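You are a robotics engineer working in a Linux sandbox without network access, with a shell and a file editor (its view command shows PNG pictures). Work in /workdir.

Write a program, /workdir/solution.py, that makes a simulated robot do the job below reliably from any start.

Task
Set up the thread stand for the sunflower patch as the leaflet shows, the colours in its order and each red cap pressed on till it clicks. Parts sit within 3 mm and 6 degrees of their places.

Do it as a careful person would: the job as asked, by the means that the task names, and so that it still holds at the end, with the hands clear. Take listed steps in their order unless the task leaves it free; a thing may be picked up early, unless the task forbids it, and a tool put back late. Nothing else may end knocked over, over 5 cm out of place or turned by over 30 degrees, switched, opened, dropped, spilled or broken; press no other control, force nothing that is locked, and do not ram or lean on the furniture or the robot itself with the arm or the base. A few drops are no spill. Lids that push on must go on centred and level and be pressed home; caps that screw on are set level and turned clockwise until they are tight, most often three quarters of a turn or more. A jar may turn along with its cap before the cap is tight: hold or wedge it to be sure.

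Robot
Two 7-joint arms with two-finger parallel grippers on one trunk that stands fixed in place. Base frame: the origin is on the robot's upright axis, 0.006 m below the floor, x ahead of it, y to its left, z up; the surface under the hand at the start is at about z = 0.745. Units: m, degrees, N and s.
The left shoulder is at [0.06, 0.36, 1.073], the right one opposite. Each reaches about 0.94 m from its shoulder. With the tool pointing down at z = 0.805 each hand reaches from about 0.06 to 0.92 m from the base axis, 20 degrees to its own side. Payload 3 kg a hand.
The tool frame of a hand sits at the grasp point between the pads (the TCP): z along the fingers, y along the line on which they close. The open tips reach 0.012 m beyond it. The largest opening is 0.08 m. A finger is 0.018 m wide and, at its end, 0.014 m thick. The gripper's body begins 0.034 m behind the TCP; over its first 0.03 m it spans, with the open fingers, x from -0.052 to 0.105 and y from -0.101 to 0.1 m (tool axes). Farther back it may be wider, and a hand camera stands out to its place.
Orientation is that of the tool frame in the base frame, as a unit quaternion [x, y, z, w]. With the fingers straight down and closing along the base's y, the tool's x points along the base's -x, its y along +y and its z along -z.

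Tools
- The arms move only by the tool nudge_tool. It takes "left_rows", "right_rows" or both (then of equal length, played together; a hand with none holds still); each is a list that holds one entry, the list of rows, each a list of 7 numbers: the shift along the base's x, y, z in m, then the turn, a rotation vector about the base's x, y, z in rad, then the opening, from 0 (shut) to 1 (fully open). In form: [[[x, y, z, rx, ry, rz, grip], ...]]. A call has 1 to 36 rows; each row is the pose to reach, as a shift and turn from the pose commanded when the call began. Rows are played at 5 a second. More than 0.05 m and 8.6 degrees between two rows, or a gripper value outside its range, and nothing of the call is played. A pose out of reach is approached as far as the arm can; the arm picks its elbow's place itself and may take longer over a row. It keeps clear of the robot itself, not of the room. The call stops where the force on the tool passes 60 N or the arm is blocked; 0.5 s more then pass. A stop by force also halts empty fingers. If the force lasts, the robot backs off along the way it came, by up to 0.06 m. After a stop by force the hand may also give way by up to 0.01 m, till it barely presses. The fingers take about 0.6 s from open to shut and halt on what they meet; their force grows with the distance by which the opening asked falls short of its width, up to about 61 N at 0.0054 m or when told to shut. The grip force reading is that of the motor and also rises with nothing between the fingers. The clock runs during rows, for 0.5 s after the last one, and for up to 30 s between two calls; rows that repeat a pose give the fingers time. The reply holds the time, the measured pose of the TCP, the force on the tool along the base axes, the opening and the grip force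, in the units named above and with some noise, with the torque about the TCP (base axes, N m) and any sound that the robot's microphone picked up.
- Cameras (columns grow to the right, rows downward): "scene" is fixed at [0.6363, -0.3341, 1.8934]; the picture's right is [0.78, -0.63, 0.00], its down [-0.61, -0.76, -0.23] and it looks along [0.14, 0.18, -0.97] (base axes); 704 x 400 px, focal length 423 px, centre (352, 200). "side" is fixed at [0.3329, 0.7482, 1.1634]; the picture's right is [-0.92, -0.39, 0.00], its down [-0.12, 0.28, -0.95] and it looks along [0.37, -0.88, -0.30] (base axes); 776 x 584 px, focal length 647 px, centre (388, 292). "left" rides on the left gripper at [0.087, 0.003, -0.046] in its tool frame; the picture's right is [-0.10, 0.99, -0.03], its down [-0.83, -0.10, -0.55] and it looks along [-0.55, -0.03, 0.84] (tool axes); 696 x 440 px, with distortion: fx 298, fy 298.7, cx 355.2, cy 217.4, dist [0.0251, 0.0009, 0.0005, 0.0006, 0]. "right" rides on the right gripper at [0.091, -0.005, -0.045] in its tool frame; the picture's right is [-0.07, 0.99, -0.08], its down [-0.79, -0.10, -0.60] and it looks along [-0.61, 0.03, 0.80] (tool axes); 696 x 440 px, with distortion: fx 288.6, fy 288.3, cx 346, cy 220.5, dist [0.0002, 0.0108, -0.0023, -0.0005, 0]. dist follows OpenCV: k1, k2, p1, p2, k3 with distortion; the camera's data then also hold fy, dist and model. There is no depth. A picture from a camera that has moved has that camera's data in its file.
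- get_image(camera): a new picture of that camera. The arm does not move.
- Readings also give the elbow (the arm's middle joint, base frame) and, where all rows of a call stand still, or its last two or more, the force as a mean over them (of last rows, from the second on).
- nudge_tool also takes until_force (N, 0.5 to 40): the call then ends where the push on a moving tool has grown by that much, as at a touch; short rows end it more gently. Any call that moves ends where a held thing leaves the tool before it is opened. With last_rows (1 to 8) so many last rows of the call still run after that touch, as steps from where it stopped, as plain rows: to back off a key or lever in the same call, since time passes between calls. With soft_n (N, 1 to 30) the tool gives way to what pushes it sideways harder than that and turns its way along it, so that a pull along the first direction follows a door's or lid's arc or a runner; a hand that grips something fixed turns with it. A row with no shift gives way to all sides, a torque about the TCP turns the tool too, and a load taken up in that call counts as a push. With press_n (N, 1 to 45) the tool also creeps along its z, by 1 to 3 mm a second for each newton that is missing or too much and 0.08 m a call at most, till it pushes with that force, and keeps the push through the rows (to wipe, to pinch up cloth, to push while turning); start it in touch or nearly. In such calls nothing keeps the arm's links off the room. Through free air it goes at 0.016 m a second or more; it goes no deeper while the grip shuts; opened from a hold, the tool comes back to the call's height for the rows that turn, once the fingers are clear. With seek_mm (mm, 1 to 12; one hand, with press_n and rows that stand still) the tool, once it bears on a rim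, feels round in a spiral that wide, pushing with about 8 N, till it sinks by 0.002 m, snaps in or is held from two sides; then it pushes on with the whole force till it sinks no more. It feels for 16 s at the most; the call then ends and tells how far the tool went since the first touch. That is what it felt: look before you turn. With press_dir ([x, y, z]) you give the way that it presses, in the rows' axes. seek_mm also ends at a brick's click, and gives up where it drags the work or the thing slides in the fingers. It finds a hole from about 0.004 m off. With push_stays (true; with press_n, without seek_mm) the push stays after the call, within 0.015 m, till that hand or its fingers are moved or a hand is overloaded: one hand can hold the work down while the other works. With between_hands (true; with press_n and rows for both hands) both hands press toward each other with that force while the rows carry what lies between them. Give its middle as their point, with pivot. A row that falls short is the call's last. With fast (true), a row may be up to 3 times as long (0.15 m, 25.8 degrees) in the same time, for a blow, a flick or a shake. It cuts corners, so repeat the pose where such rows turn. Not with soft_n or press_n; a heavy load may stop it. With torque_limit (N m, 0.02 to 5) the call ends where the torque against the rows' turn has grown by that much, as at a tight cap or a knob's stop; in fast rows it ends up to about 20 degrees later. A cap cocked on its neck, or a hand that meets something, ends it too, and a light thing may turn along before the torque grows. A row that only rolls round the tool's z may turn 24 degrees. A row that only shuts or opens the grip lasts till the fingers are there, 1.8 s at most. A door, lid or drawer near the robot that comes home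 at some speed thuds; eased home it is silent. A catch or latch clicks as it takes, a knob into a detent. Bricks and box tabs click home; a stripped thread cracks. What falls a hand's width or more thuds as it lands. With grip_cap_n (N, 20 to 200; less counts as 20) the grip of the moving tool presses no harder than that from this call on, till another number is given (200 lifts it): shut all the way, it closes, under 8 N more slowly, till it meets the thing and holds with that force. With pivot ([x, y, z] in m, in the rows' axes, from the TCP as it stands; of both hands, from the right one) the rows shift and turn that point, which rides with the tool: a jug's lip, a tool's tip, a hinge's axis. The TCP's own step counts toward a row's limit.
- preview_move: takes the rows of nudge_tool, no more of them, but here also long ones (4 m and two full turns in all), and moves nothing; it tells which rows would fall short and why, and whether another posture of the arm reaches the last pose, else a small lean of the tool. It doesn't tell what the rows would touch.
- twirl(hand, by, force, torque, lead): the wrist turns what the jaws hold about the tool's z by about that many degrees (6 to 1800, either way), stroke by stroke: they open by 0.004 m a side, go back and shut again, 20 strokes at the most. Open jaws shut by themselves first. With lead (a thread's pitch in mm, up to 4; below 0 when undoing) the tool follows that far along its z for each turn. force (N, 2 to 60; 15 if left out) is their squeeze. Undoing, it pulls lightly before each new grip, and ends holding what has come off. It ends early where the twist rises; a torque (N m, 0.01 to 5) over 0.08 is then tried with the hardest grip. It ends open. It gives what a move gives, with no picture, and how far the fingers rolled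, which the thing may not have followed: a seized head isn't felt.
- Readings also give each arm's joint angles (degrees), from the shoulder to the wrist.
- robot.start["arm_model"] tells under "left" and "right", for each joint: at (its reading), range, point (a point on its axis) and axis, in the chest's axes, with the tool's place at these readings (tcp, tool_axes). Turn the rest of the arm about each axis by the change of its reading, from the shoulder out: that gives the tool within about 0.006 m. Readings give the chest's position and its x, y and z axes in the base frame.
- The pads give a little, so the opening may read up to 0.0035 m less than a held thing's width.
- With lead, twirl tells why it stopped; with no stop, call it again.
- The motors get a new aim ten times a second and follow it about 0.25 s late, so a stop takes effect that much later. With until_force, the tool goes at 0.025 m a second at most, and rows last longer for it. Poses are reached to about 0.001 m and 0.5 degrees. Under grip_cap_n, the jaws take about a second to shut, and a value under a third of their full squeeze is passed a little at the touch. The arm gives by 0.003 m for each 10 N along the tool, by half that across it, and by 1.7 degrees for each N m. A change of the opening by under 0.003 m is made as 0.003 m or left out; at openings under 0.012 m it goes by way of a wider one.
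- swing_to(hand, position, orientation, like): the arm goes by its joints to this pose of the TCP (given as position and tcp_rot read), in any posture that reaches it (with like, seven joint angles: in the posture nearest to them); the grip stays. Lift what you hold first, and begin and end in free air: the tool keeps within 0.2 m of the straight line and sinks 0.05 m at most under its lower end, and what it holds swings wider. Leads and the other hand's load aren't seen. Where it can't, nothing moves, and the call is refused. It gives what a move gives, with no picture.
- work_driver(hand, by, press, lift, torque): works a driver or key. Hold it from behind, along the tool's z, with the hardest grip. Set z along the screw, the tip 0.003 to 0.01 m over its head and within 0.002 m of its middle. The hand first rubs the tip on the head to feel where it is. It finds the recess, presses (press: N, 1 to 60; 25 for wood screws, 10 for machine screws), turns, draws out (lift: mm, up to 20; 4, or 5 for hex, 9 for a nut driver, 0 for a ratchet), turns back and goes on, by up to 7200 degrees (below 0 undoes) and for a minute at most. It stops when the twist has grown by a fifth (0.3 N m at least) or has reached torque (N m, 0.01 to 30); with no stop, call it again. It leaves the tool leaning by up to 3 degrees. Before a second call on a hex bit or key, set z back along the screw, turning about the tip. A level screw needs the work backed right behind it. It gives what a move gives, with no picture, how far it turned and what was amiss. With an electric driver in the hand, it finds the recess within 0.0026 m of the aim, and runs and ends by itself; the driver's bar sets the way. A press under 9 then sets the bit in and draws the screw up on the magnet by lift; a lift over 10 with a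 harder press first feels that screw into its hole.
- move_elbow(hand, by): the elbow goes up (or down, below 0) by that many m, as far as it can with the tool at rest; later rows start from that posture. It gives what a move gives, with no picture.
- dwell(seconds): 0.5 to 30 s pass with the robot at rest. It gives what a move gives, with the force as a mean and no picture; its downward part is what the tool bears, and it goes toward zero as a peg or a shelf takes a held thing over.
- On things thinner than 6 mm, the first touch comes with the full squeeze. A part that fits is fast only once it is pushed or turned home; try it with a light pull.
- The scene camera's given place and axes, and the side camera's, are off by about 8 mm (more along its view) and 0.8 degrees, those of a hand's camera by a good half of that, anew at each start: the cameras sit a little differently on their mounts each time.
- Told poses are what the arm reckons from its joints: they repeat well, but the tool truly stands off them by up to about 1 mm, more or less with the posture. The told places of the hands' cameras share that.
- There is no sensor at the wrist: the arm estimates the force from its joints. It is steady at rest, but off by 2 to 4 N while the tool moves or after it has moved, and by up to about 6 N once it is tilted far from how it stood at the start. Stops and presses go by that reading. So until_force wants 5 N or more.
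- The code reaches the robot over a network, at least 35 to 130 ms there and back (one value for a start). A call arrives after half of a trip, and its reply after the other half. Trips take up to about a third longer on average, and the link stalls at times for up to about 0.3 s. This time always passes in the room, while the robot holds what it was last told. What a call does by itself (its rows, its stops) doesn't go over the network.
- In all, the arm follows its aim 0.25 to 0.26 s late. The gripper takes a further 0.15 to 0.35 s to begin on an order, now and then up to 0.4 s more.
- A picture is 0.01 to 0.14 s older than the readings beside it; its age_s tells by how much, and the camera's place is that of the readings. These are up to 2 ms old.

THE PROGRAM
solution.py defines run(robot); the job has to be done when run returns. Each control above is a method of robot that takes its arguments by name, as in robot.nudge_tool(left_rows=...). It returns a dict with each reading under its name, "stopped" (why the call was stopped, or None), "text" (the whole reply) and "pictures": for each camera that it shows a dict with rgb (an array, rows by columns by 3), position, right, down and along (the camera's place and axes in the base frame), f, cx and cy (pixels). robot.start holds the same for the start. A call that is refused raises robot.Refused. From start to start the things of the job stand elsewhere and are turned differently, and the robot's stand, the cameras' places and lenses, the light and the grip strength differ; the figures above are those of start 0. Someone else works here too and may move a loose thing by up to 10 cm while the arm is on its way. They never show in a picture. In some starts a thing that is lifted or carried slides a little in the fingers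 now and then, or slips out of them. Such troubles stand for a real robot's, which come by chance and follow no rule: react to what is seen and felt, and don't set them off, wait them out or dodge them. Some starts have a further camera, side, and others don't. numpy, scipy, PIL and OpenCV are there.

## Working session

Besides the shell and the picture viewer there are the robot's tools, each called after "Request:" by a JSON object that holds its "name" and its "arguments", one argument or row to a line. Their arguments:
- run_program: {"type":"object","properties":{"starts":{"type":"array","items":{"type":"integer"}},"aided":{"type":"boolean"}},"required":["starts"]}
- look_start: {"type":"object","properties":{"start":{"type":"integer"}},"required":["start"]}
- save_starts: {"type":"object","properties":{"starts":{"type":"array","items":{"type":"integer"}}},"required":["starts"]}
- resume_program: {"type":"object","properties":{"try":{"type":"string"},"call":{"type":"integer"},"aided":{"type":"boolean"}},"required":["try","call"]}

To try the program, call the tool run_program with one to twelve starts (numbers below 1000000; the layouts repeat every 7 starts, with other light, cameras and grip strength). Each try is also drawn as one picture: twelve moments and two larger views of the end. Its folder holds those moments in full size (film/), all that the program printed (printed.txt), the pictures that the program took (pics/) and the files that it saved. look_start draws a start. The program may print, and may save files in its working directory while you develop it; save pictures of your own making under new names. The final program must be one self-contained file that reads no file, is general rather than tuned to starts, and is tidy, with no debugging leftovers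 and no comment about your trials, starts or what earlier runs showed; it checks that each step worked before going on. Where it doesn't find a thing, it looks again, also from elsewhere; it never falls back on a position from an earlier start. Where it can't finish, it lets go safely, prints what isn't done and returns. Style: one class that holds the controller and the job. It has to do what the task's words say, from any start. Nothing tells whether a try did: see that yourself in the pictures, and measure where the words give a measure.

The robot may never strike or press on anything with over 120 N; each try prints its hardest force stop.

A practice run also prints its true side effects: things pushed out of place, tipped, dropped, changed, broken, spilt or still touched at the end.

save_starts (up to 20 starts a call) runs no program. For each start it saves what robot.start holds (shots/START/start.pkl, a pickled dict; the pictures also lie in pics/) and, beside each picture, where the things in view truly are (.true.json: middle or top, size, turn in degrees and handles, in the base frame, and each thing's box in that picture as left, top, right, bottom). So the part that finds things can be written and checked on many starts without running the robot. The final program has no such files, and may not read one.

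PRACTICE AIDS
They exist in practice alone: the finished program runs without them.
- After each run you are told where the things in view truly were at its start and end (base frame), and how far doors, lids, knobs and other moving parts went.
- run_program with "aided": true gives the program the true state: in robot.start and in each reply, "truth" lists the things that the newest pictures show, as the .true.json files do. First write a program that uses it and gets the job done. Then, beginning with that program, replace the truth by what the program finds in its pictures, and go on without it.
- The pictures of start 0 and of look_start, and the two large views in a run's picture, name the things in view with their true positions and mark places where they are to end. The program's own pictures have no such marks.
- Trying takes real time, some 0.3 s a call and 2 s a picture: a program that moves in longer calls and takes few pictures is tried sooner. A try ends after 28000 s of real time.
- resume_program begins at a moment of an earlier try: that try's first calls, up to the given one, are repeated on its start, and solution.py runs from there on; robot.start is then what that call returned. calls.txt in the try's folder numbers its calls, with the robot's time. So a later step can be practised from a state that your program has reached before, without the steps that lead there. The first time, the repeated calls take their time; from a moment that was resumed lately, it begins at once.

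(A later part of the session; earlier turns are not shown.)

```bash
cd /workdir && cat src/35_detect.py src/37_fallen.py
```

```text
# ---------------------------------------------------------------- finding things

def blobs(shot, tone, left_out=0):
    """Contours of the patches of a tone outside a mask, over a range of thresholds."""
    red, green, blue = np.moveaxis(shot.rgb, 2, 0)
    grey = (red + green + blue) / 3
    measure, levels = {
        LIGHT: (grey, range(70, 250, 12)),
        DARK: (-grey, range(-150, -20, 12)),
        RED: ((red - green) / (red + green + 20), (0.18, 0.28, 0.4)),
        WOOD: ((red - blue) / (red + blue + 20), (0.2, 0.27, 0.34, 0.42)),
    }[tone]
    for level in levels:
        mask = cv2.morphologyEx(np.uint8((measure > level) & (left_out == 0)), cv2.MORPH_OPEN, np.ones((3, 3)))
        contours, nesting = cv2.findContours(mask, cv2.RETR_CCOMP, cv2.CHAIN_APPROX_SIMPLE)
        for i, contour in enumerate(contours):
            if nesting[0, i, 3] < 0 and 40 < cv2.contourArea(contour) < 0.6 * mask.size:
                yield contour[:, 0].astype(np.float32)


def bar_guesses(shot, table, size):
    """Where a picture has two dark dots with the bar's four eyes between them."""
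    grey = shot.rgb.mean(2) + 10
    depth = 1 - grey / cv2.morphologyEx(grey, cv2.MORPH_CLOSE, np.ones((21, 21)))
    dots = []
    for level in (0.25, 0.45):
        for contour in cv2.findContours((depth > level).astype(np.uint8), cv2.RETR_LIST, cv2.CHAIN_APPROX_NONE)[0]:
            if 5 < len(contour) < 80:
                rim = at_height(shot, contour[:, 0], table + KIT.bar_h * MM * size)
                radii = span(rim, rim.mean(0)) / MM
                if radii.min() > 0.8 and radii.max() < 7.5:
                    dots.append(flat(rim.mean(0)) + table * UP)
    eyes = 0.5 + (np.arange(4)[:, None] - 1.5 + [0, -0.25, 0.25, 0.5]) * KIT.eye_pitch / (2 * KIT.socket_x)
    found = []
    for a, b in itertools.combinations(dots, 2):
        scale = span(a, b) / (2 * KIT.socket_x * MM)
        if abs(scale / size - 1) < 0.07 and all(span((a + b) / 2, t.p) > 6 * MM for t in found):
            shade = sample(grey, project(shot, a + eyes[..., None] * (b - a) + KIT.bar_h * MM * size * UP))
            if (shade[:, 0] < 0.92 * shade[:, 1:].min(1)).sum() >= 3 and shade[:, 1:].std() < 0.15 * shade.mean():
                found.append(make("bar", (a + b) / 2, yawed(bearing(b - a)), scale))
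    return found


def guesses(shot, kind, table, size):
    """Where patches in a picture have about the size and form of an upright thing."""
    if kind == "bar":
        return bar_guesses(shot, table, size)
    tone, length, width, z, fill = {
        "stand": (LIGHT, KIT.plate_x, KIT.plate_y, KIT.plate_h, (0.75, 1)),
        "reel": (LIGHT, KIT.reel_r, KIT.reel_r, KIT.reel_h, (0.68, 0.88)),
        "seat": (DARK, KIT.seat_r, KIT.seat_r, KIT.seat_h / 2, (0.68, 0.88)),
        "cap": (RED, KIT.cap_r, KIT.cap_r, KIT.cap_h / 2, (0.66, 0.92)),
        "block": (WOOD, KIT.block_x, KIT.block_y, KIT.block_h / 2, (0.6, 1)),
    }[kind]
    wanted = 2 * size * np.array([length, width])
    spare = 34 if kind == "block" else 14
    found = []
    for contour in blobs(shot, tone):
        plan = (at_height(shot, contour, table + z * MM * size)[:, :2] / MM).astype(np.float32)
        centre, sides, angle = cv2.minAreaRect(plan)
        if sides[0] < sides[1]:
            sides, angle = sides[::-1], angle + 90
        if ((sides > 0.88 * wanted - 4) & (sides < 1.08 * wanted + spare)).all():
            p = np.array([centre[0] * MM, centre[1] * MM, table])
            if fill[0] < cv2.contourArea(plan) / np.prod(sides) <= fill[1] and all(span(p, t.p) > 6 * MM for t in found):
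                found += [make(kind, p, yawed(angle + flip), size) for flip in ((0, 180) if kind == "stand" else (0,))]
    return found


def freedom_on_table(kind):
    return 8, 8, 0.3, 0, 0, 4 * (kind in ("stand", "bar", "block")), 0


def detect(shots, kind, table, size, others=()):
    """The things of a kind that stand on the table, best first: seen very clearly, or in several pictures."""
    groups = []
    for shot in shots:
        for guess in guesses(shot, kind, table, size):
            seen = fit([shot], slide([shot], guess, others, 8 * MM), others, freedom_on_table(kind))
            if seen.support > 0.55 and seen.share > 0.5:
                group = next((g for g in groups if span(g[0][1].p, seen.p) < 0.02), None)
                if group is None:
                    groups.append(group := [])
                group.append((id(shot), seen))
    ranked = []
    for group in groups:
        by_shot = dict(sorted(group, key=lambda entry: entry[1].support))
        if len(by_shot) > 1 or any(t.support > 0.85 and t.share > 0.75 for t in by_shot.values()):
            ranked.append((sum(t.support for t in by_shot.values()), max(by_shot.values(), key=lambda t: t.support)))
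    return [altered(thing, size=size) for _, thing in sorted(ranked, key=lambda entry: -entry[0])]


def table_height(shots, near):
    """The height at which the pictures, laid on a level plane, agree best."""
    plan = np.stack(np.meshgrid(np.arange(0.5, 0.95, 0.004), np.arange(-0.55, 0.55, 0.004), [0]), -1)[:, :, 0]
    heights = near + np.arange(-0.06, 0.07, 0.004)
    agreement = []
    for z in heights:
        layers = []
        for shot in shots:
            pixels = project(shot, plan + z * UP)
            layer = np.log(sample(shot.rgb, pixels) + 20)
            layer -= cv2.GaussianBlur(layer, (0, 0), 3)
            layers.append(np.clip(layer, -0.15, 0.15) * in_frame(shot, pixels)[..., None])
        agreement.append((np.sum(layers, 0) ** 2).sum() - np.square(layers).sum())
    return heights[np.argmax(agreement)] - KIT.seat_h * MM


def remount(shot, mount_error):
    """Sets a hand picture's camera to its told place, corrected by the mount's shift and turn."""
    shot.eye = shot.told_eye + shot.R @ mount_error[:3]
    shot.axes = turn(shot.R @ mount_error[3:]) @ shot.told_axes


def adjust(shots, things, mount_errors):
    """Refines the cameras' mounts, the things' places, their size and the table's height, all at once."""
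    first_thing = 14
    first_shot = first_thing + 3 * len(things)
    sigma = np.concatenate([([5 * MM] * 3 + [0.01] * 3) * 2, [0.03, 0.05], [0.03, 0.03, 0.1] * len(things),
                            [0.3 * MM] * 3 * len(shots)])
    drift = np.zeros(len(sigma))
    for rough in (True, True, False, False):
        rows, offsets, weights = [], [], []
        for (i, shot), (j, thing) in itertools.product(enumerate(shots), enumerate(things)):
            others = [t for t in things if t is not thing]
            seen = thing
            if rough:
                seen = fit([shot], slide([shot], thing, others, 0.015), others, freedom_on_table(thing.kind))
            edge = find_edges(shot, seen, others, 3 if rough else 2)
            if edge and edge.share > 0.4 and seen.support > 0.4:
                row = np.zeros((len(edge.points), len(sigma)))
                k = 6 * list(SIDE).index(shot.hand)
                row[:, k:k + 3] = -edge.slope @ shot.R
                row[:, k + 3:k + 6] = -np.cross(edge.points - shot.eye, edge.slope) @ shot.R
                row[:, 12] = edge.slope[:, 2]
                row[:, 13] = ((edge.points - seen.p) * edge.slope).sum(1)
                k = first_thing + 3 * j
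                row[:, k:k + 2] = edge.slope[:, :2]
                row[:, k + 2] = np.cross(edge.points - seen.p, edge.slope)[:, 2]
                row[:, first_shot + 3 * i:first_shot + 3 * i + 3] = -edge.slope
                rows.append(row)
                offsets.append(edge.offset + edge.slope @ (seen.p - thing.p)
                               + row[:, k + 2] * np.radians(bearing((seen.R @ thing.R.T)[:, 0])))
                weights.append(edge.clear * edge.weight)
        step = robust_solve(np.vstack(rows), np.concatenate(offsets), np.concatenate(weights), sigma ** -2, drift,
                            18 if rough else 2)
        drift[:first_shot] += step[:first_shot]
        for hand, change in zip(SIDE, step[:12].reshape(2, 6)):
            mount_errors[hand] += change
        for shot in shots:
            remount(shot, mount_errors[shot.hand])
        for thing, (x, y, yaw) in zip(things, step[first_thing:first_shot].reshape(-1, 3)):
            thing.p, thing.R = thing.p + [x, y, step[12]], turn(yaw * UP) @ thing.R
            thing.size *= 1 + step[13]


def colour_gaps(shares):
    """How far colours (shares of white) lie from each thread colour. Glare adds grey, which doesn't count."""
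    tint = np.asarray(shares)[..., None, :] @ [[1, 0], [-0.5, 0.866], [-0.5, -0.866]]
    hue, chroma = np.transpose(list(THREADS.values()))
    return (wrap(bearing(tint) - hue) / 35) ** 2 + np.log((np.linalg.norm(tint, axis=-1) + 0.005) / chroma) ** 2


def thread_shares(shots, reel, others):
    """The colour of a reel's thread as shares of its white flange, or None if no picture shows it."""
    ring = np.array([yawed(angle)[:, 0] for angle in range(0, 360, 15)])
    wall = np.array([spot(reel, *(out[:2] * KIT.thread_r), z) for z in (15, 25, 35, 45) for out in ring])
    top = np.array([spot(reel, *(out[:2] * 12), KIT.reel_h) for out in ring])
    shares = []
    for shot in shots:
        facing = (unit(shot.eye - wall) * np.tile(ring @ reel.R.T, (4, 1))).sum(1) > 0.25
        shown, top_shown = facing & in_sight(shot, wall, others), in_sight(shot, top, others)
        if shown.any() and top_shown.any():
            white = np.median(sample(shot.rgb, project(shot, top[top_shown])), 0)
            shares += list(sample(shot.rgb, project(shot, wall[shown])) / white)
    return np.median(shares, 0) if len(shares) >= 8 else None


def leaflet_guesses(shot, table):
    """Leaflets that would stand on a long straight edge of a large light patch."""
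    for contour in blobs(shot, LIGHT):
        if cv2.contourArea(contour) < 5000:
            continue
        corners = at_height(shot, cv2.approxPolyDP(contour, 3, True)[:, 0], table)
        for a, b in zip(corners, np.roll(corners, -1, 0)):
            size = span(a, b) / (KIT.leaflet_w * MM)
            if 0.8 < size < 1.2 and a[1] - b[1] > 0.15:
                slope = turn([np.radians(KIT.leaflet_slope), 0, 0])
                yield make("leaflet", (a + b) / 2, yawed(bearing(b - a)) @ slope, size)


def read_order(shot, leaflet, others):
    """The colours that a picture of the leaflet shows from left to right, and their misfit."""
    page = np.array([KIT.leaflet_w, KIT.leaflet_h])
    middles = (np.array(list(DRAWN_REELS.values()))[:, None] + np.arange(4)[:, None] * DRAWN_STEP - [0.5, 0]) * page
    patch = np.array(list(itertools.product((-2, 0, 2), (-2, 0, 2))))

    def on_page(xy):
        return leaflet.p + xy @ leaflet.R[:, :2].T * MM * leaflet.size

    shown = in_sight(shot, on_page(middles.reshape(-1, 2)), others).reshape(-1, 4).all(1)
    if not shown.any():
        return None, np.inf
    middles = middles[shown]
    white = np.percentile(sample(shot.rgb, project(shot, on_page(middles[:, :, None] + 16 * patch))), 70, axis=(1, 2))
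    readings = []
    for shift in itertools.product(range(-6, 7, 2), repeat=2):
        colours = sample(shot.rgb, project(shot, on_page(middles[:, :, None] + patch + shift)))
        gaps = colour_gaps(np.median(colours, 2) / white[:, None]).mean(0)
        places, threads = linear_sum_assignment(gaps)
        readings.append(([list(THREADS)[i] for i in threads], gaps[places, threads].max()))
    return min(readings, key=lambda reading: reading[1])


def find_leaflet(shots, table, others, hints=()):
    """The leaflet whose drawings read best in any of the pictures, with its 'order' and 'misfit'."""
    found = []
    for shot in shots:
        tried = []
        for guess in [*hints, *leaflet_guesses(shot, table)]:
            if all(span(guess.p, p) > 4 * MM for p in tried):
                tried.append(guess.p)
                leaflet = fit([shot], guess, others, (20, 20, 1, 0.5, 0.5, 3, 3), (10, 6, 3, 2))
                leaflet.order, leaflet.misfit = read_order(shot, leaflet, others)
                if leaflet.support > 0.5 and leaflet.misfit < 0.7:
                    found.append(leaflet)
    return min(found, key=lambda t: t.misfit, default=None)


# ---------------------------------------------------------------- finding fallen parts

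def accounted_for(shot, others):
    """A mask of where a picture shows known things, but for the plate and the block, on which parts may lie."""
    mask = np.zeros(shot.rgb.shape[:2], np.float32)
    for thing in others + shot.fingers:
        for solid in (s for s in thing.shape[thing.kind in ("stand", "block"):] if s.half[2] > 0):
            grown = altered(solid, half=solid.half + (6 if thing.kind == "leaflet" else 2) * MM)
            points = thing.p + surface_points([grown]) @ thing.R.T * thing.size
            points = points[unit(points - shot.eye) @ shot.axes[:, 2] > 0.4]
            if len(points):
                cv2.fillConvexPoly(mask, cv2.convexHull(project(shot, points).astype(np.int32)), 1)
    return mask


def blob_middles(shots, part, table):
    """Points where rays through new patches of a round part's tone and size meet, the best attested first."""
    tones = {"seat": [DARK], "reel": [DARK, WOOD], "cap": [RED]}[part.kind]
    bundles, points = [], np.zeros((0, 3))
    for shot in shots:
        pixels = []
        for contour in (contour for tone in tones for contour in blobs(shot, tone, shot.known)):
            centre, sides, _ = cv2.minAreaRect(contour)
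            depth = (at_height(shot, np.array(centre), table) - shot.eye) @ shot.axes[:, 2]
            if 1 < max(sides) * depth / shot.focal[0] / (PARTS[part.kind][0] * MM) < 4.5 and min(sides) > max(sides) / 4:
                pixels.append(centre)
        bundles.append((shot.eye, unit(rays(shot, np.reshape(pixels, (-1, 2))))))
    for (eye_a, a), (eye_b, b) in itertools.combinations(bundles, 2):
        normal = np.cross(a[:, None], b)
        along = np.cross(b, normal) @ (eye_b - eye_a) / np.maximum((normal ** 2).sum(2), 1e-9)
        meeting = eye_a + along[..., None] * a[:, None]
        close = (abs(unit(normal) @ (eye_b - eye_a)) < 0.01) & (abs(meeting[..., 2] - table - 0.06) < 0.075)
        points = np.vstack([points, meeting[close]])
    while len(points):
        near = np.linalg.norm(points[:, None] - points, axis=2) < 0.012
        group = near[near.sum(1).argmax()]
        yield points[group].mean(0)
        points = points[~group]


def round_guesses(shots, part, others, table):
    """A round part in all attitudes, wherever something of its tone lies that is not accounted for."""
    axes = [yawed(angle) @ turn([0, np.radians(tilt), 0]) @ UP
            for tilt, turns in ((0, 1), (22, 360), (45, 360), (68, 360), (90, 180)) for angle in range(0, turns, 20)]
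    for point, axis in itertools.product(itertools.islice(blob_middles(shots, part, table), 8), axes):
        guess = posed(part, point, pointing(axis))
        guess.p += max(table - surface(guess)[:, 2].min(), 0) * UP
        yield slide(shots, guess, others, 0.012)


def straight_edges(shot):
    """The ends, in pixels, of a picture's longest straight edges but for those of known things."""
    found = cv2.createLineSegmentDetector().detect(shot.rgb.mean(2).astype(np.uint8))[0]
    if found is None:
        return []
    ends = found.reshape(-1, 2, 2).astype(float)
    lengths = np.linalg.norm(ends[:, 0] - ends[:, 1], axis=1)
    known = sample(shot.known, np.linspace(ends[:, 0], ends[:, 1], 7)).mean(0) > 0.7
    return [ends[i] for i in np.argsort(-lengths) if lengths[i] > 25 and not known[i]][:40]


def rod_lines(shots, others, table):
    """Middles and directions of the straight edges on or above the table that are not accounted for."""
    edges = [straight_edges(shot) for shot in shots]
    pieces = [at_height(shot, ends, table + 6 * MM) for shot, found in zip(shots, edges) for ends in found]
    for (a, edges_a), (b, edges_b) in itertools.combinations(zip(shots, edges), 2):
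        rays_a, rays_b = ([unit(rays(shot, ends)) for ends in found] for shot, found in ((a, edges_a), (b, edges_b)))
        for ray_a, ray_b in itertools.product(rays_a, rays_b):
            normal = unit(np.cross(*ray_b))
            piece = a.eye + ray_a * ((b.eye - a.eye) @ normal / (ray_a @ normal + 1e-9))[:, None]
            overlap = np.linalg.norm(unit(piece.mean(0) - b.eye) - unit(ray_b.mean(0))) < np.linalg.norm(ray_b[0] - ray_b[1]) / 2
            if overlap and abs(piece[:, 2] - table - 0.085).max() < 0.09 and piece[:, 2].max() > table + 0.012:
                pieces.append(piece)
    lines = []
    for a, b in sorted(pieces, key=lambda piece: -np.linalg.norm(piece[0] - piece[1])):
        new = all(np.linalg.norm(np.cross([a - p, b - p], axis), axis=1).max() > 6 * MM for p, axis in lines)
        if new and 0.03 < np.linalg.norm(a - b) < 0.23 and not inside((a + b) / 2, others, 2 * MM):
            lines.append(((a + b) / 2, unit(b - a)))
    return lines


def bar_edge_guesses(shots, bar, others, table):
    """The bar along each straight edge, on its face or on its side."""
    for (point, axis), angle in itertools.product(rod_lines(shots, others, table)[:80], (0, 90)):
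        R = pointing(axis) @ yawed(angle) @ turn([0, -np.pi / 2, 0])
        guess = slide(shots, posed(bar, point, R), others, 0.01, pointing(axis).T[:2])
        yield slide(shots, guess, others, 0.08, [axis])


def cross_sections(shot, points, axes, offsets):
    """A picture's brightness across rods (rods by points), so many mm beside their axes, and where it counts."""
    across = unit(np.cross(axes[:, None], shot.eye - points))
    pixels = project(shot, points[:, :, None] + across[:, :, None] * np.array(offsets)[:, None] * MM)
    centre = pixels.mean(2)
    return np.log(sample(shot.rgb, pixels).mean(3) + 10), in_frame(shot, centre) * (1 - sample(shot.known, centre))


def gleam(shots, points, axes):
    """How clearly, from 0 to 1, the pictures show a steel rod at the points: bright along its axis, dark beside."""
    total = 0
    for shot in shots:
        shade, counts = cross_sections(shot, points, axes, (-6.5, -5, -1.5, 1.5, 5, 6.5))
        ridge = np.maximum(shade[..., 2:4].mean(2) - np.maximum(shade[..., :2].min(2), shade[..., 4:].min(2)), 0)
        total += counts * ridge / (ridge + 0.15) / len(shots)
    return total


def pin_end(shots, ends):
    """Which end of a mast is its pin, 0 or 1: the one at which the gleam narrows."""
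    axis = unit(ends[1] - ends[0])
    points = ends[:, None] + np.outer([1, -1], np.arange(-4, 30) * MM)[..., None] * axis
    core, flanks = 0, 0
    for shot in shots:
        shade, counts = cross_sections(shot, points, np.array([axis, axis]), (-7, -4, -3, -1, 0, 1, 3, 4, 7))
        shade = (shade - shade[..., [0, -1]].min(2, keepdims=True)) * counts[..., None]
        core, flanks = core + shade[..., 3:6].mean(2), flanks + shade[..., [1, 2, 6, 7]].mean(2)
    late = np.clip(core / core[:, -10:].mean(1, keepdims=True), 0, 1) - np.clip(flanks / flanks[:, -10:].mean(1, keepdims=True), 0, 1)
    return late.sum(1)


def find_mast(shots, mast, others, table, hints):
    """The mast whose gleam shows best and stops at both its ends, with its 'evidence'."""
    def merit(ends):
        axes, middles = unit(ends[:, 1] - ends[:, 0]), ends.mean(1)
        along = gleam(shots, middles[:, None] + steps[:, None] * axes[:, None], axes)
        return along[:, 2:-2].mean(1) - along[:, [0, 1, -2, -1]].sum(1) / (len(steps) - 4)

    length = KIT.mast_h * MM * mast.size
    steps = (np.arange(-2, 42) + 0.5) / 40 * length - length / 2
    lines = rod_lines(shots, others, table)[:120] + [(middle(hint), hint.R[:, 2]) for hint in hints]
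    shifts = np.array(list(itertools.product((-4, 0, 4), (-4, 0, 4), range(-60, 61, 20)))) * MM
    guessed = []
    for point, axis in lines:
        ends = (point + shifts @ pointing(axis).T)[:, None] + np.outer([-length / 2, length / 2], axis)
        guessed.append(ends[merit(ends).argmax()])
    guessed = np.array(guessed)[np.argsort(-merit(np.array(guessed)))[:8]]
    scatter = np.random.default_rng(0)
    for ends, spread in itertools.product(guessed, np.geomspace(8, 0.7, 14) * MM):
        tried = ends + scatter.normal(0, spread, (120, 2, 3)) * (scatter.random((120, 2, 3)) < 0.4)
        tried[0] = ends
        tried[..., 2] = np.maximum(tried[..., 2], table + KIT.mast_r * MM * mast.size)
        ends[:] = tried[merit(tried).argmax()]
    best = guessed[merit(guessed).argmax()]
    axis = unit(best[1] - best[0])
    ends = best.mean(0) + np.outer([-length / 2, length / 2], axis)
    late = pin_end(shots, ends); print('   ', merit(guessed).round(2), late.round(1))
    return altered(posed(mast, ends.mean(0), pointing(axis if late.argmax() else -axis)), evidence=merit(guessed).max(), support=1)


def hole_shows(shots, cap, others):
    """Whether the middle of a cap's upper face is dark, so that it truly is the underside; None if unseen."""
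    points = np.array([spot(cap, x, y, KIT.cap_h) for x, y in ((0, 0), (9, 0), (0, 9), (-9, 0), (0, -9))])
    shades = [sample(shot.rgb, project(shot, points))[:, 0] for shot in shots
              if unit(shot.eye - points[0]) @ cap.R[:, 2] > 0.3 and in_sight(shot, points, others).all()]
    return bool(np.mean([shade[0] / np.median(shade[1:]) for shade in shades]) < 0.8) if shades else None


def right_way_up(shots, part, others):
    """A part whose outline is the same upside down, with its axis as it truly points, or else upward."""
    part = flipped(part) if lean(part) > 90 else part
    if part.kind == "cap" and (hole_shows(shots, part, others) or hole_shows(shots, flipped(part), others) is False):
        return flipped(part)
    return part


def settled(part, table):
    """A part set level, and onto the table, if it was measured as nearly so."""
    R = part.R if part.kind == "bar" else pointing(part.R[:, 2])
    upward = max(np.vstack([R.T, -R.T]), key=lambda axis: axis[2])
    part, level = altered(part, R=R), posed(part, middle(part), turn(np.cross(upward, UP)) @ R)
    if abs(surface(level) - surface(part)).max() < 2.5 * MM:
        part = level
    height = surface(part)[:, 2].min() - table
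    return altered(part, p=part.p - height * UP) if abs(height) < 3 * MM else part


def find_fallen(shots, part, others, table, hints):
    """The places and attitudes in which several pictures show a part, with the best 'evidence' first."""
    shots = [altered(shot, known=accounted_for(shot, others)) for shot in shots]
    if part.kind == "mast":
        return [settled(find_mast(shots, part, others, table, hints), table)]
    guesser = bar_edge_guesses if part.kind == "bar" else round_guesses
    guessed = sorted(guesser(shots, part, others, table), key=lambda guess: -guess.score)
    found = []
    for seen in [*hints, *guessed[:12]]:
        long_axis = seen.R[:, 0 if part.kind == "bar" else 2]
        for reaches in ((5, 4, 3), (3, 2, 2)):
            seen = slide(shots, seen, others, 0.012, [long_axis])
            seen = fit(shots, seen, others, (5, 5, 5, 8, 8, 8, 0), reaches, middle(seen))
        if surface(seen)[:, 2].min() > table - 3 * MM and not inside(middle(seen) + 7 * MM * seen.R[:, 1], others, 0):
            found.append(settled(right_way_up(shots, seen, others), table))
    return sorted(found, key=lambda seen: -seen.evidence)
```

```bash
cd /workdir && cat src/40_arm.py
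```

```text
# ---------------------------------------------------------------- arm geometry
# A pose is x, y, z of the TCP, then heading (where the camera stands and the fingers lean to),
# pitch (the fingers' lean from the vertical) and roll (about the heading).

FINGERS_DOWN = np.diag([1.0, -1.0, -1.0])
FINGERTIP_EDGE = np.array([-9, 0, 12]) * MM
WRIST = 0.207
HAND_BODY = [box(24, 102, -60, -34), box(32, 102, -104, -60), box(16, 28, -100, -42, x=-36),
             box(19, 22, -76, -32, x=92), box(30, 8, -104, -62, x=56), box(62, 62, -270, -104)]


def attitude(poses):
    poses = np.asarray(poses, float)
    angles = np.stack([poses[..., 3], poses[..., 5], -poses[..., 4]], -1)
    return Rotation.from_euler("ZXY", angles, degrees=True).as_matrix() @ FINGERS_DOWN


def pose_of(p, R, near_heading=0):
    heading = near_heading + wrap(bearing(R[..., 1]) + 90 - near_heading)
    pitch, roll = np.degrees([np.arctan2(R[..., 2, 0], -R[..., 2, 2]), np.arcsin(np.clip(-R[..., 2, 1], -1, 1))])
    return np.concatenate([p, np.stack([heading, pitch, roll], -1)], -1)


def shifted(poses, by):
    by = np.asarray(by, float)
    return poses + np.concatenate([by, 0 * by], -1)


def backed(poses, distance):
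    """Poses drawn back along the fingers."""
    return shifted(poses, -distance * attitude(poses)[..., 2])


def moved_with(pose, before, after):
    """A pose that keeps its place against a thing that has moved."""
    change = after.R @ before.R.T
    return pose_of(after.p + change @ (pose[:3] - before.p), change @ attitude(pose), pose[3])


def make_arm(start, hand):
    model, chest = start["arm_model"][hand], np.array(start["chest position"])
    p, R = np.array(start[hand + "_position"]), Rotation.from_quat(start[hand + "_tcp_rot"]).as_matrix()
    camera = make_shot(start["pictures"][hand])
    limits = np.radians(np.array(model["range"]) + [5, -5])
    limits[3, 0] = np.radians(34)  # the elbow stays a little bent
    return SimpleNamespace(
        hand=hand, side=SIDE[hand], at=np.radians(model["at"]), limits=limits, axes=unit(np.array(model["axis"])),
        points=model["point"] + chest, tcp=model["tcp"] + chest,
        tool=Rotation.from_matrix(np.transpose(model["tool_axes"])).as_matrix(),
        camera_p=(camera.eye - p) @ R, camera_R=R.T @ camera.axes,
        aim=pose_of(p, R, 180 * SIDE[hand]), free_moves=4, opening=FULL_OPENING, held=None)


def forward(arm, joints):
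    """TCPs, tool axes, and the joints' points and axes for a batch of joint angles."""
    R, t = np.tile(np.eye(3), (len(joints), 1, 1)), np.zeros((len(joints), 3))
    points, axes = [], []
    for point, axis, angle in zip(arm.points, arm.axes, (joints - arm.at).T[..., None, None]):
        points.append(R @ point + t)
        axes.append(R @ axis)
        cross = np.cross(np.eye(3), axis)
        R = R @ (np.eye(3) + np.sin(angle) * cross + (1 - np.cos(angle)) * (cross @ cross))
        t = points[-1] - R @ point
    return R @ arm.tcp + t, R @ arm.tool, np.stack(points, 1), np.stack(axes, 1)


def wound(arm, poses):
    """The poses with their headings counted the way round that the wrist can turn."""
    poses = np.array(poses, float)
    middle = bearing(poses[..., :3] - arm.points[0]) + 130 * arm.side
    poses[..., 3] = middle + wrap(poses[..., 3] - middle)
    return poses


def strain(arm, poses):
    """How near each pose takes the arm to its limits, from 0 to about 1; infinite if out of reach."""
    result = np.full(len(poses), np.inf)
    near = np.linalg.norm(poses[:, :3] - WRIST * attitude(poses)[:, :, 2] - arm.points[0], axis=1) < 0.81
    if not near.any():
        return result
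    p, R = poses[near, :3], attitude(poses[near])
    outward = bearing(p - arm.points[0])
    low, high = arm.limits.T
    joints = np.tile(np.radians([0, 35, 0, 100, 0, 40, 0]), (len(p), 1))
    joints[:, 0] = np.radians(-arm.side * outward)
    twist = arm.side * (poses[near, 3] - outward) - 180
    joints[:, 6] = np.clip(np.radians(twist), low[6], high[6])
    for _ in range(50):
        tcp, tool, points, axes = forward(arm, joints)
        miss = np.hstack([p - tcp, 0.15 * np.cross(tool, R, axis=1).sum(2)])
        jacobian = np.concatenate([np.cross(axes, tcp[:, None] - points), 0.3 * axes], 2)
        for _ in range(2):
            damped = jacobian.transpose(0, 2, 1) @ jacobian + 1e-4 * np.eye(6)
            step = (jacobian @ np.linalg.solve(damped, miss[..., None]))[..., 0]
            jacobian = jacobian * ~((joints <= low) & (step < 0) | (joints >= high) & (step > 0))[..., None]
        joints = np.clip(joints + step / np.maximum(1, abs(step).max(1) / 0.2)[:, None], low, high)
    room = np.minimum(np.degrees(np.minimum(joints - low, high - joints).min(1)), twist + 215)
    reached = (np.linalg.norm(miss, axis=1) < 0.5 * MM) & ((tool * R).sum((1, 2)) > 2.9)
    result[near] = np.where(reached, np.maximum(1 - room / 25, 0) ** 2, np.inf)
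    return result


def hand_at(p, R, opening):
    """A hand as a thing in the room."""
    return SimpleNamespace(kind="hand", shape=finger_shape(opening) + HAND_BODY, p=p, R=R, size=1.0)


def hand_room(frames, opening, obstacles, load=()):
    """For each place and axes of the tool, how far hand and load stay from the obstacle points (0.05 at most).

    The fingers are known better than the rest and count 4 mm more room than they have.
    """
    fingers = finger_shape(opening)
    solids = fingers + HAND_BODY + list(load)
    mid, half = (np.array([getattr(s, name) for s in solids])[:, None] for name in ("mid", "half"))
    credit = 4 * MM * (np.arange(len(solids)) < len(fingers))[:, None]
    low, high = (mid - half).min(0) - 0.05, (mid + half).max(0) + 0.05
    result = []
    for p, R in frames:
        local = (obstacles - p) @ R
        local = local[((local > low) & (local < high)).all(1)]
        result.append((np.linalg.norm(np.maximum(abs(local - mid) - half, 0), axis=2) + credit).min(initial=0.05))
    return np.array(result)


def clearance(arm, poses, opening, obstacles, table, load=()):
    """Like hand_room, but the forearm counts too, and the table, which only fingers and load may come near."""
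    frames = list(zip(poses[:, :3], attitude(poses)))
    result = hand_room(frames, opening, obstacles, load)
    for i, (p, R) in enumerate(frames):
        back = unit(flat(arm.points[0] - p))
        wrist = p - WRIST * R[:, 2] + 0.088 * unit(back - (back @ R[:, 2]) * R[:, 2])
        tall = obstacles[obstacles[:, 2] > wrist[2] - 0.11] - wrist
        forearm = unit(unit(flat(arm.points[0] - wrist)) + 0.3 * UP)
        beside = tall - np.clip(tall @ forearm, 0, 0.35)[:, None] * forearm
        beside = np.hypot(np.maximum(span(beside, 0) - 0.07, 0), beside[:, 2]) - 0.06
        lowest = min(wrist[2] - 0.06, *(p[2] + s.mid @ R[2] - s.half @ abs(R[2]) for s in HAND_BODY))
        result[i] = min(result[i], beside.min(initial=0.05), lowest - table)
    return result


def crowding(room):
    """The cost of having only so much room."""
    return np.where(room > 4.5 * MM, (6 * MM / np.maximum(room, MM)) ** 2, np.inf)


def fingertip_drop(pitch):
    """How far the fingers' lowest edge lies under the TCP."""
    return abs(attitude([0, 0, 0, 0, pitch, 0])[2]) @ abs(FINGERTIP_EDGE)


def line(a, b, stride):
    """Poses from a (left out) to b, at most a stride and 8 degrees apart."""
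    count = int(np.ceil(max(1, np.linalg.norm(b[:3] - a[:3]) / stride, abs(b[3:] - a[3:]).sum() / 8)))
    return list(np.linspace(a, b, count + 1)[1:])


def arc(arm, a, b, stride, bulge):
    """Like a line, but it is the wrist that goes straight, or bulges toward the shoulder."""
    def wrist(poses):
        return -WRIST * flat(attitude(poses)[..., 2])

    for count in itertools.count(len(line(a, b, stride))):
        t = np.linspace(0, 1, count + 1)[:, None]
        poses = a + t * (b - a)
        poses = shifted(poses, (1 - t) * wrist(a) + t * wrist(b) - wrist(poses)
                        + bulge * np.sin(np.pi * t) * unit(flat(arm.points[0] - poses[:, :3])))
        if np.linalg.norm(np.diff(poses[:, :3], axis=0), axis=1).max() <= stride + 1e-6:
            return list(poses[1:])


# ---------------------------------------------------------------- holding things

def hold_of(thing, p, R):
    """How a thing sits in the frame of a tool, and its width between the fingers."""
    across = abs(R[:, 1] @ thing.R)
    if thing.kind != "bar":
        across[:2] = np.linalg.norm(across[:2]), 0
    return SimpleNamespace(thing=thing, p=(thing.p - p) @ R, R=R.T @ thing.R,
                           width=2 * across @ PARTS[thing.kind] * MM * thing.size)


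def reseated(hold, seen, p, R):
    """A hold with its thing where it was seen while the tool was at that place."""
    return altered(hold_of(seen, p, R), thing=hold.thing, width=hold.width)


def carried(hold, p, R):
    """The held thing as it stands in the room when the tool is at that place."""
    return altered(hold.thing, p=p + R @ hold.p, R=R @ hold.R)


def pad_axes(thing, tool):
    """The ways that a held thing can slide: across itself, into the pads, along itself."""
    across = unit(np.cross(tool[:, 1], thing.R[:, 2] + 0.01 * tool[:, 2]))
    return np.stack([across, tool[:, 1], np.cross(across, tool[:, 1])], 1)


def fit_held(shots, thing):
    """A held thing fitted to pictures, the first of which is that of the hand that holds it."""
    freedom = 2, 0.5, 2 * (thing.kind != "mast"), 0.3, 2, 0.3, 0
    return fit(shots, thing, [], freedom, (4, 3, 2), shots[0].p, pad_axes(thing, shots[0].R))


def hold_at(thing, point, pitch):
    """The hold with the TCP at a point in a thing's own frame, and the hand so pitched while the thing is upright."""
    upright = altered(thing, p=np.zeros(3), R=np.eye(3))
    return altered(hold_of(upright, np.array(point), attitude([0, 0, 0, 0, pitch, 0])), thing=thing)


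def holds(thing):
    """The ways to hold a thing, each with its cost, the best first. The fingers close level."""
    offsets, pitches = [0], (50, 42, 35, 28, 20, 10, 0)
    if thing.kind == "bar":
        offsets, pitches = (0, -25, 25, -50, 50), (30, 20, 10, 0, -10)
    heights = {"reel": KIT.reel_h - np.array([18, 4]), "mast": [KIT.mast_h - 28]}.get(thing.kind, [0])
    options = []
    for offset, pitch, (rank, height) in itertools.product(offsets, pitches, enumerate(heights)):
        height = max(height * MM * thing.size, fingertip_drop(pitch) + 2 * MM)
        options.append((hold_at(thing, [offset * MM, 0, height], pitch), abs(pitch - 30) / 40 + abs(offset) / 60 + rank))
    return sorted(options, key=lambda option: option[1])


def fallen_grips(thing, table):
    """The ways for level fingers to take a part as it has fallen. A rod taken askew swings into line."""
    along = thing.R[:, 0 if thing.kind == "bar" else 2]
    level = abs(along[2]) < 0.01
    rod_like = thing.kind in RODS
    turns = range(0, 360, 20 if abs(along[2]) > 0.99 else 90 if level and not rod_like else 180)
    skews = (0, -20, 20, -40, 40) if level and rod_like else (0,)
    offsets = {"mast": (0, -30, 30, -55, 55), "bar": (0, -40, 40, -70, 70), "reel": (0, -13, 13, -29, 29)}.get(thing.kind, (0,))
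    for angle, skew, offset, pitch in itertools.product(turns, skews, offsets, (-10, 0, 15, 30, 42, 50)):
        point = middle(thing) + offset * MM * thing.size * along
        lined_up = altered(thing, p=point + yawed(skew) @ (thing.p - point), R=yawed(skew) @ thing.R)
        for bite in {min(depth, point[2] - table - 1 * MM) for depth in (11 * MM, 4.5 * MM)}:
            pose = np.array([*point + (fingertip_drop(pitch) - bite) * UP, bearing(along) + angle + skew, pitch, 0])
            hold = altered(hold_of(lined_up, pose[:3], attitude(pose)), thing=thing)
            swath = (hold.width + 0.03 * abs(np.sin(np.radians(skew)))) / np.cos(np.radians(skew))
            if offset == 0 or angle % 180 == 0:
                yield SimpleNamespace(pose=pose, hold=hold, opening=swath + 2 * PICK_GAP, swung=lined_up if skew else None,
                                      cost=abs(pitch - 15) / 60 + abs(skew) / 15 + abs(offset) / 100 - 50 * bite)


def second_holds(first):
    """The holds by which the other hand can take a held part: cost, hold, and its place in the first tool's frame."""
    origin, axes = np.zeros(3), np.eye(3)
    thing = carried(first, origin, axes)
    first_hand = surface(hand_at(origin, axes, first.width))
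    first_hand = first_hand[np.linalg.norm(first_hand, axis=1) < 0.2]
    options = []
    for (hold, cost), way_up in itertools.product(holds(first.thing), [thing, flipped(thing)][:1 + (thing.kind in REVERSIBLE)]):
        tools = [way_up.R @ yawed(spin) @ hold.R.T for spin in range(0, 360, 180 if thing.kind == "bar" else 15)]
        frames = [(way_up.p - R @ hold.p, R) for R in tools if R[2, 2] < 0.3]
        costs = cost + crowding(np.minimum(*(hand_room(frames, hold.width + gap, first_hand) for gap in (0, 2 * PICK_GAP))))
        options += [SimpleNamespace(cost=c, hold=hold, p=p, R=R) for c, (p, R) in zip(costs, frames) if c < np.inf]
    return sorted(options, key=lambda option: option.cost)


def hand_poses(arm, hold, p, R):
    """All poses in which a hold has its thing at that place; turning it about its axis changes nothing."""
    spins = np.radians(np.arange(0, 360, 180 if hold.thing.kind == "bar" else 10))
    tool = R @ turn(spins[:, None] * UP) @ hold.R.T
    return wound(arm, pose_of(p - tool @ hold.p, tool))


def nearest_pose(hold, p, R, pose):
    """The pose that has the held thing at that place with the least turn from a given pose."""
    change = R.T @ attitude(pose) @ hold.R
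    spin = np.degrees(np.arctan2(change[1, 0] - change[0, 1], change[0, 0] + change[1, 1]))
    tool = R @ yawed(180 * round(spin / 180) if hold.thing.kind == "bar" else spin) @ hold.R.T
    return pose_of(p - tool @ hold.p, tool, pose[3])


def sag(thing):
    """How far a thing may slide down in the fingers and still be held."""
    return min(0.8 * PARTS[thing.kind][2] * MM, 0.03)


def load_boxes(hold):
    """Boxes in the tool frame that cover a held thing, also if it should sag."""
    if hold is None:
        return []
    points = surface(carried(hold, np.zeros(3), np.eye(3)))
    points = np.vstack([points, points - sag(hold.thing) * hold.R[:, 2]])
    points = points[np.argsort(points @ hold.R[:, 0 if hold.thing.kind == "bar" else 2])]
    return [SimpleNamespace(mid=(part.min(0) + part.max(0)) / 2, half=np.ptp(part, axis=0) / 2)
            for part in np.array_split(points, 8)]
```

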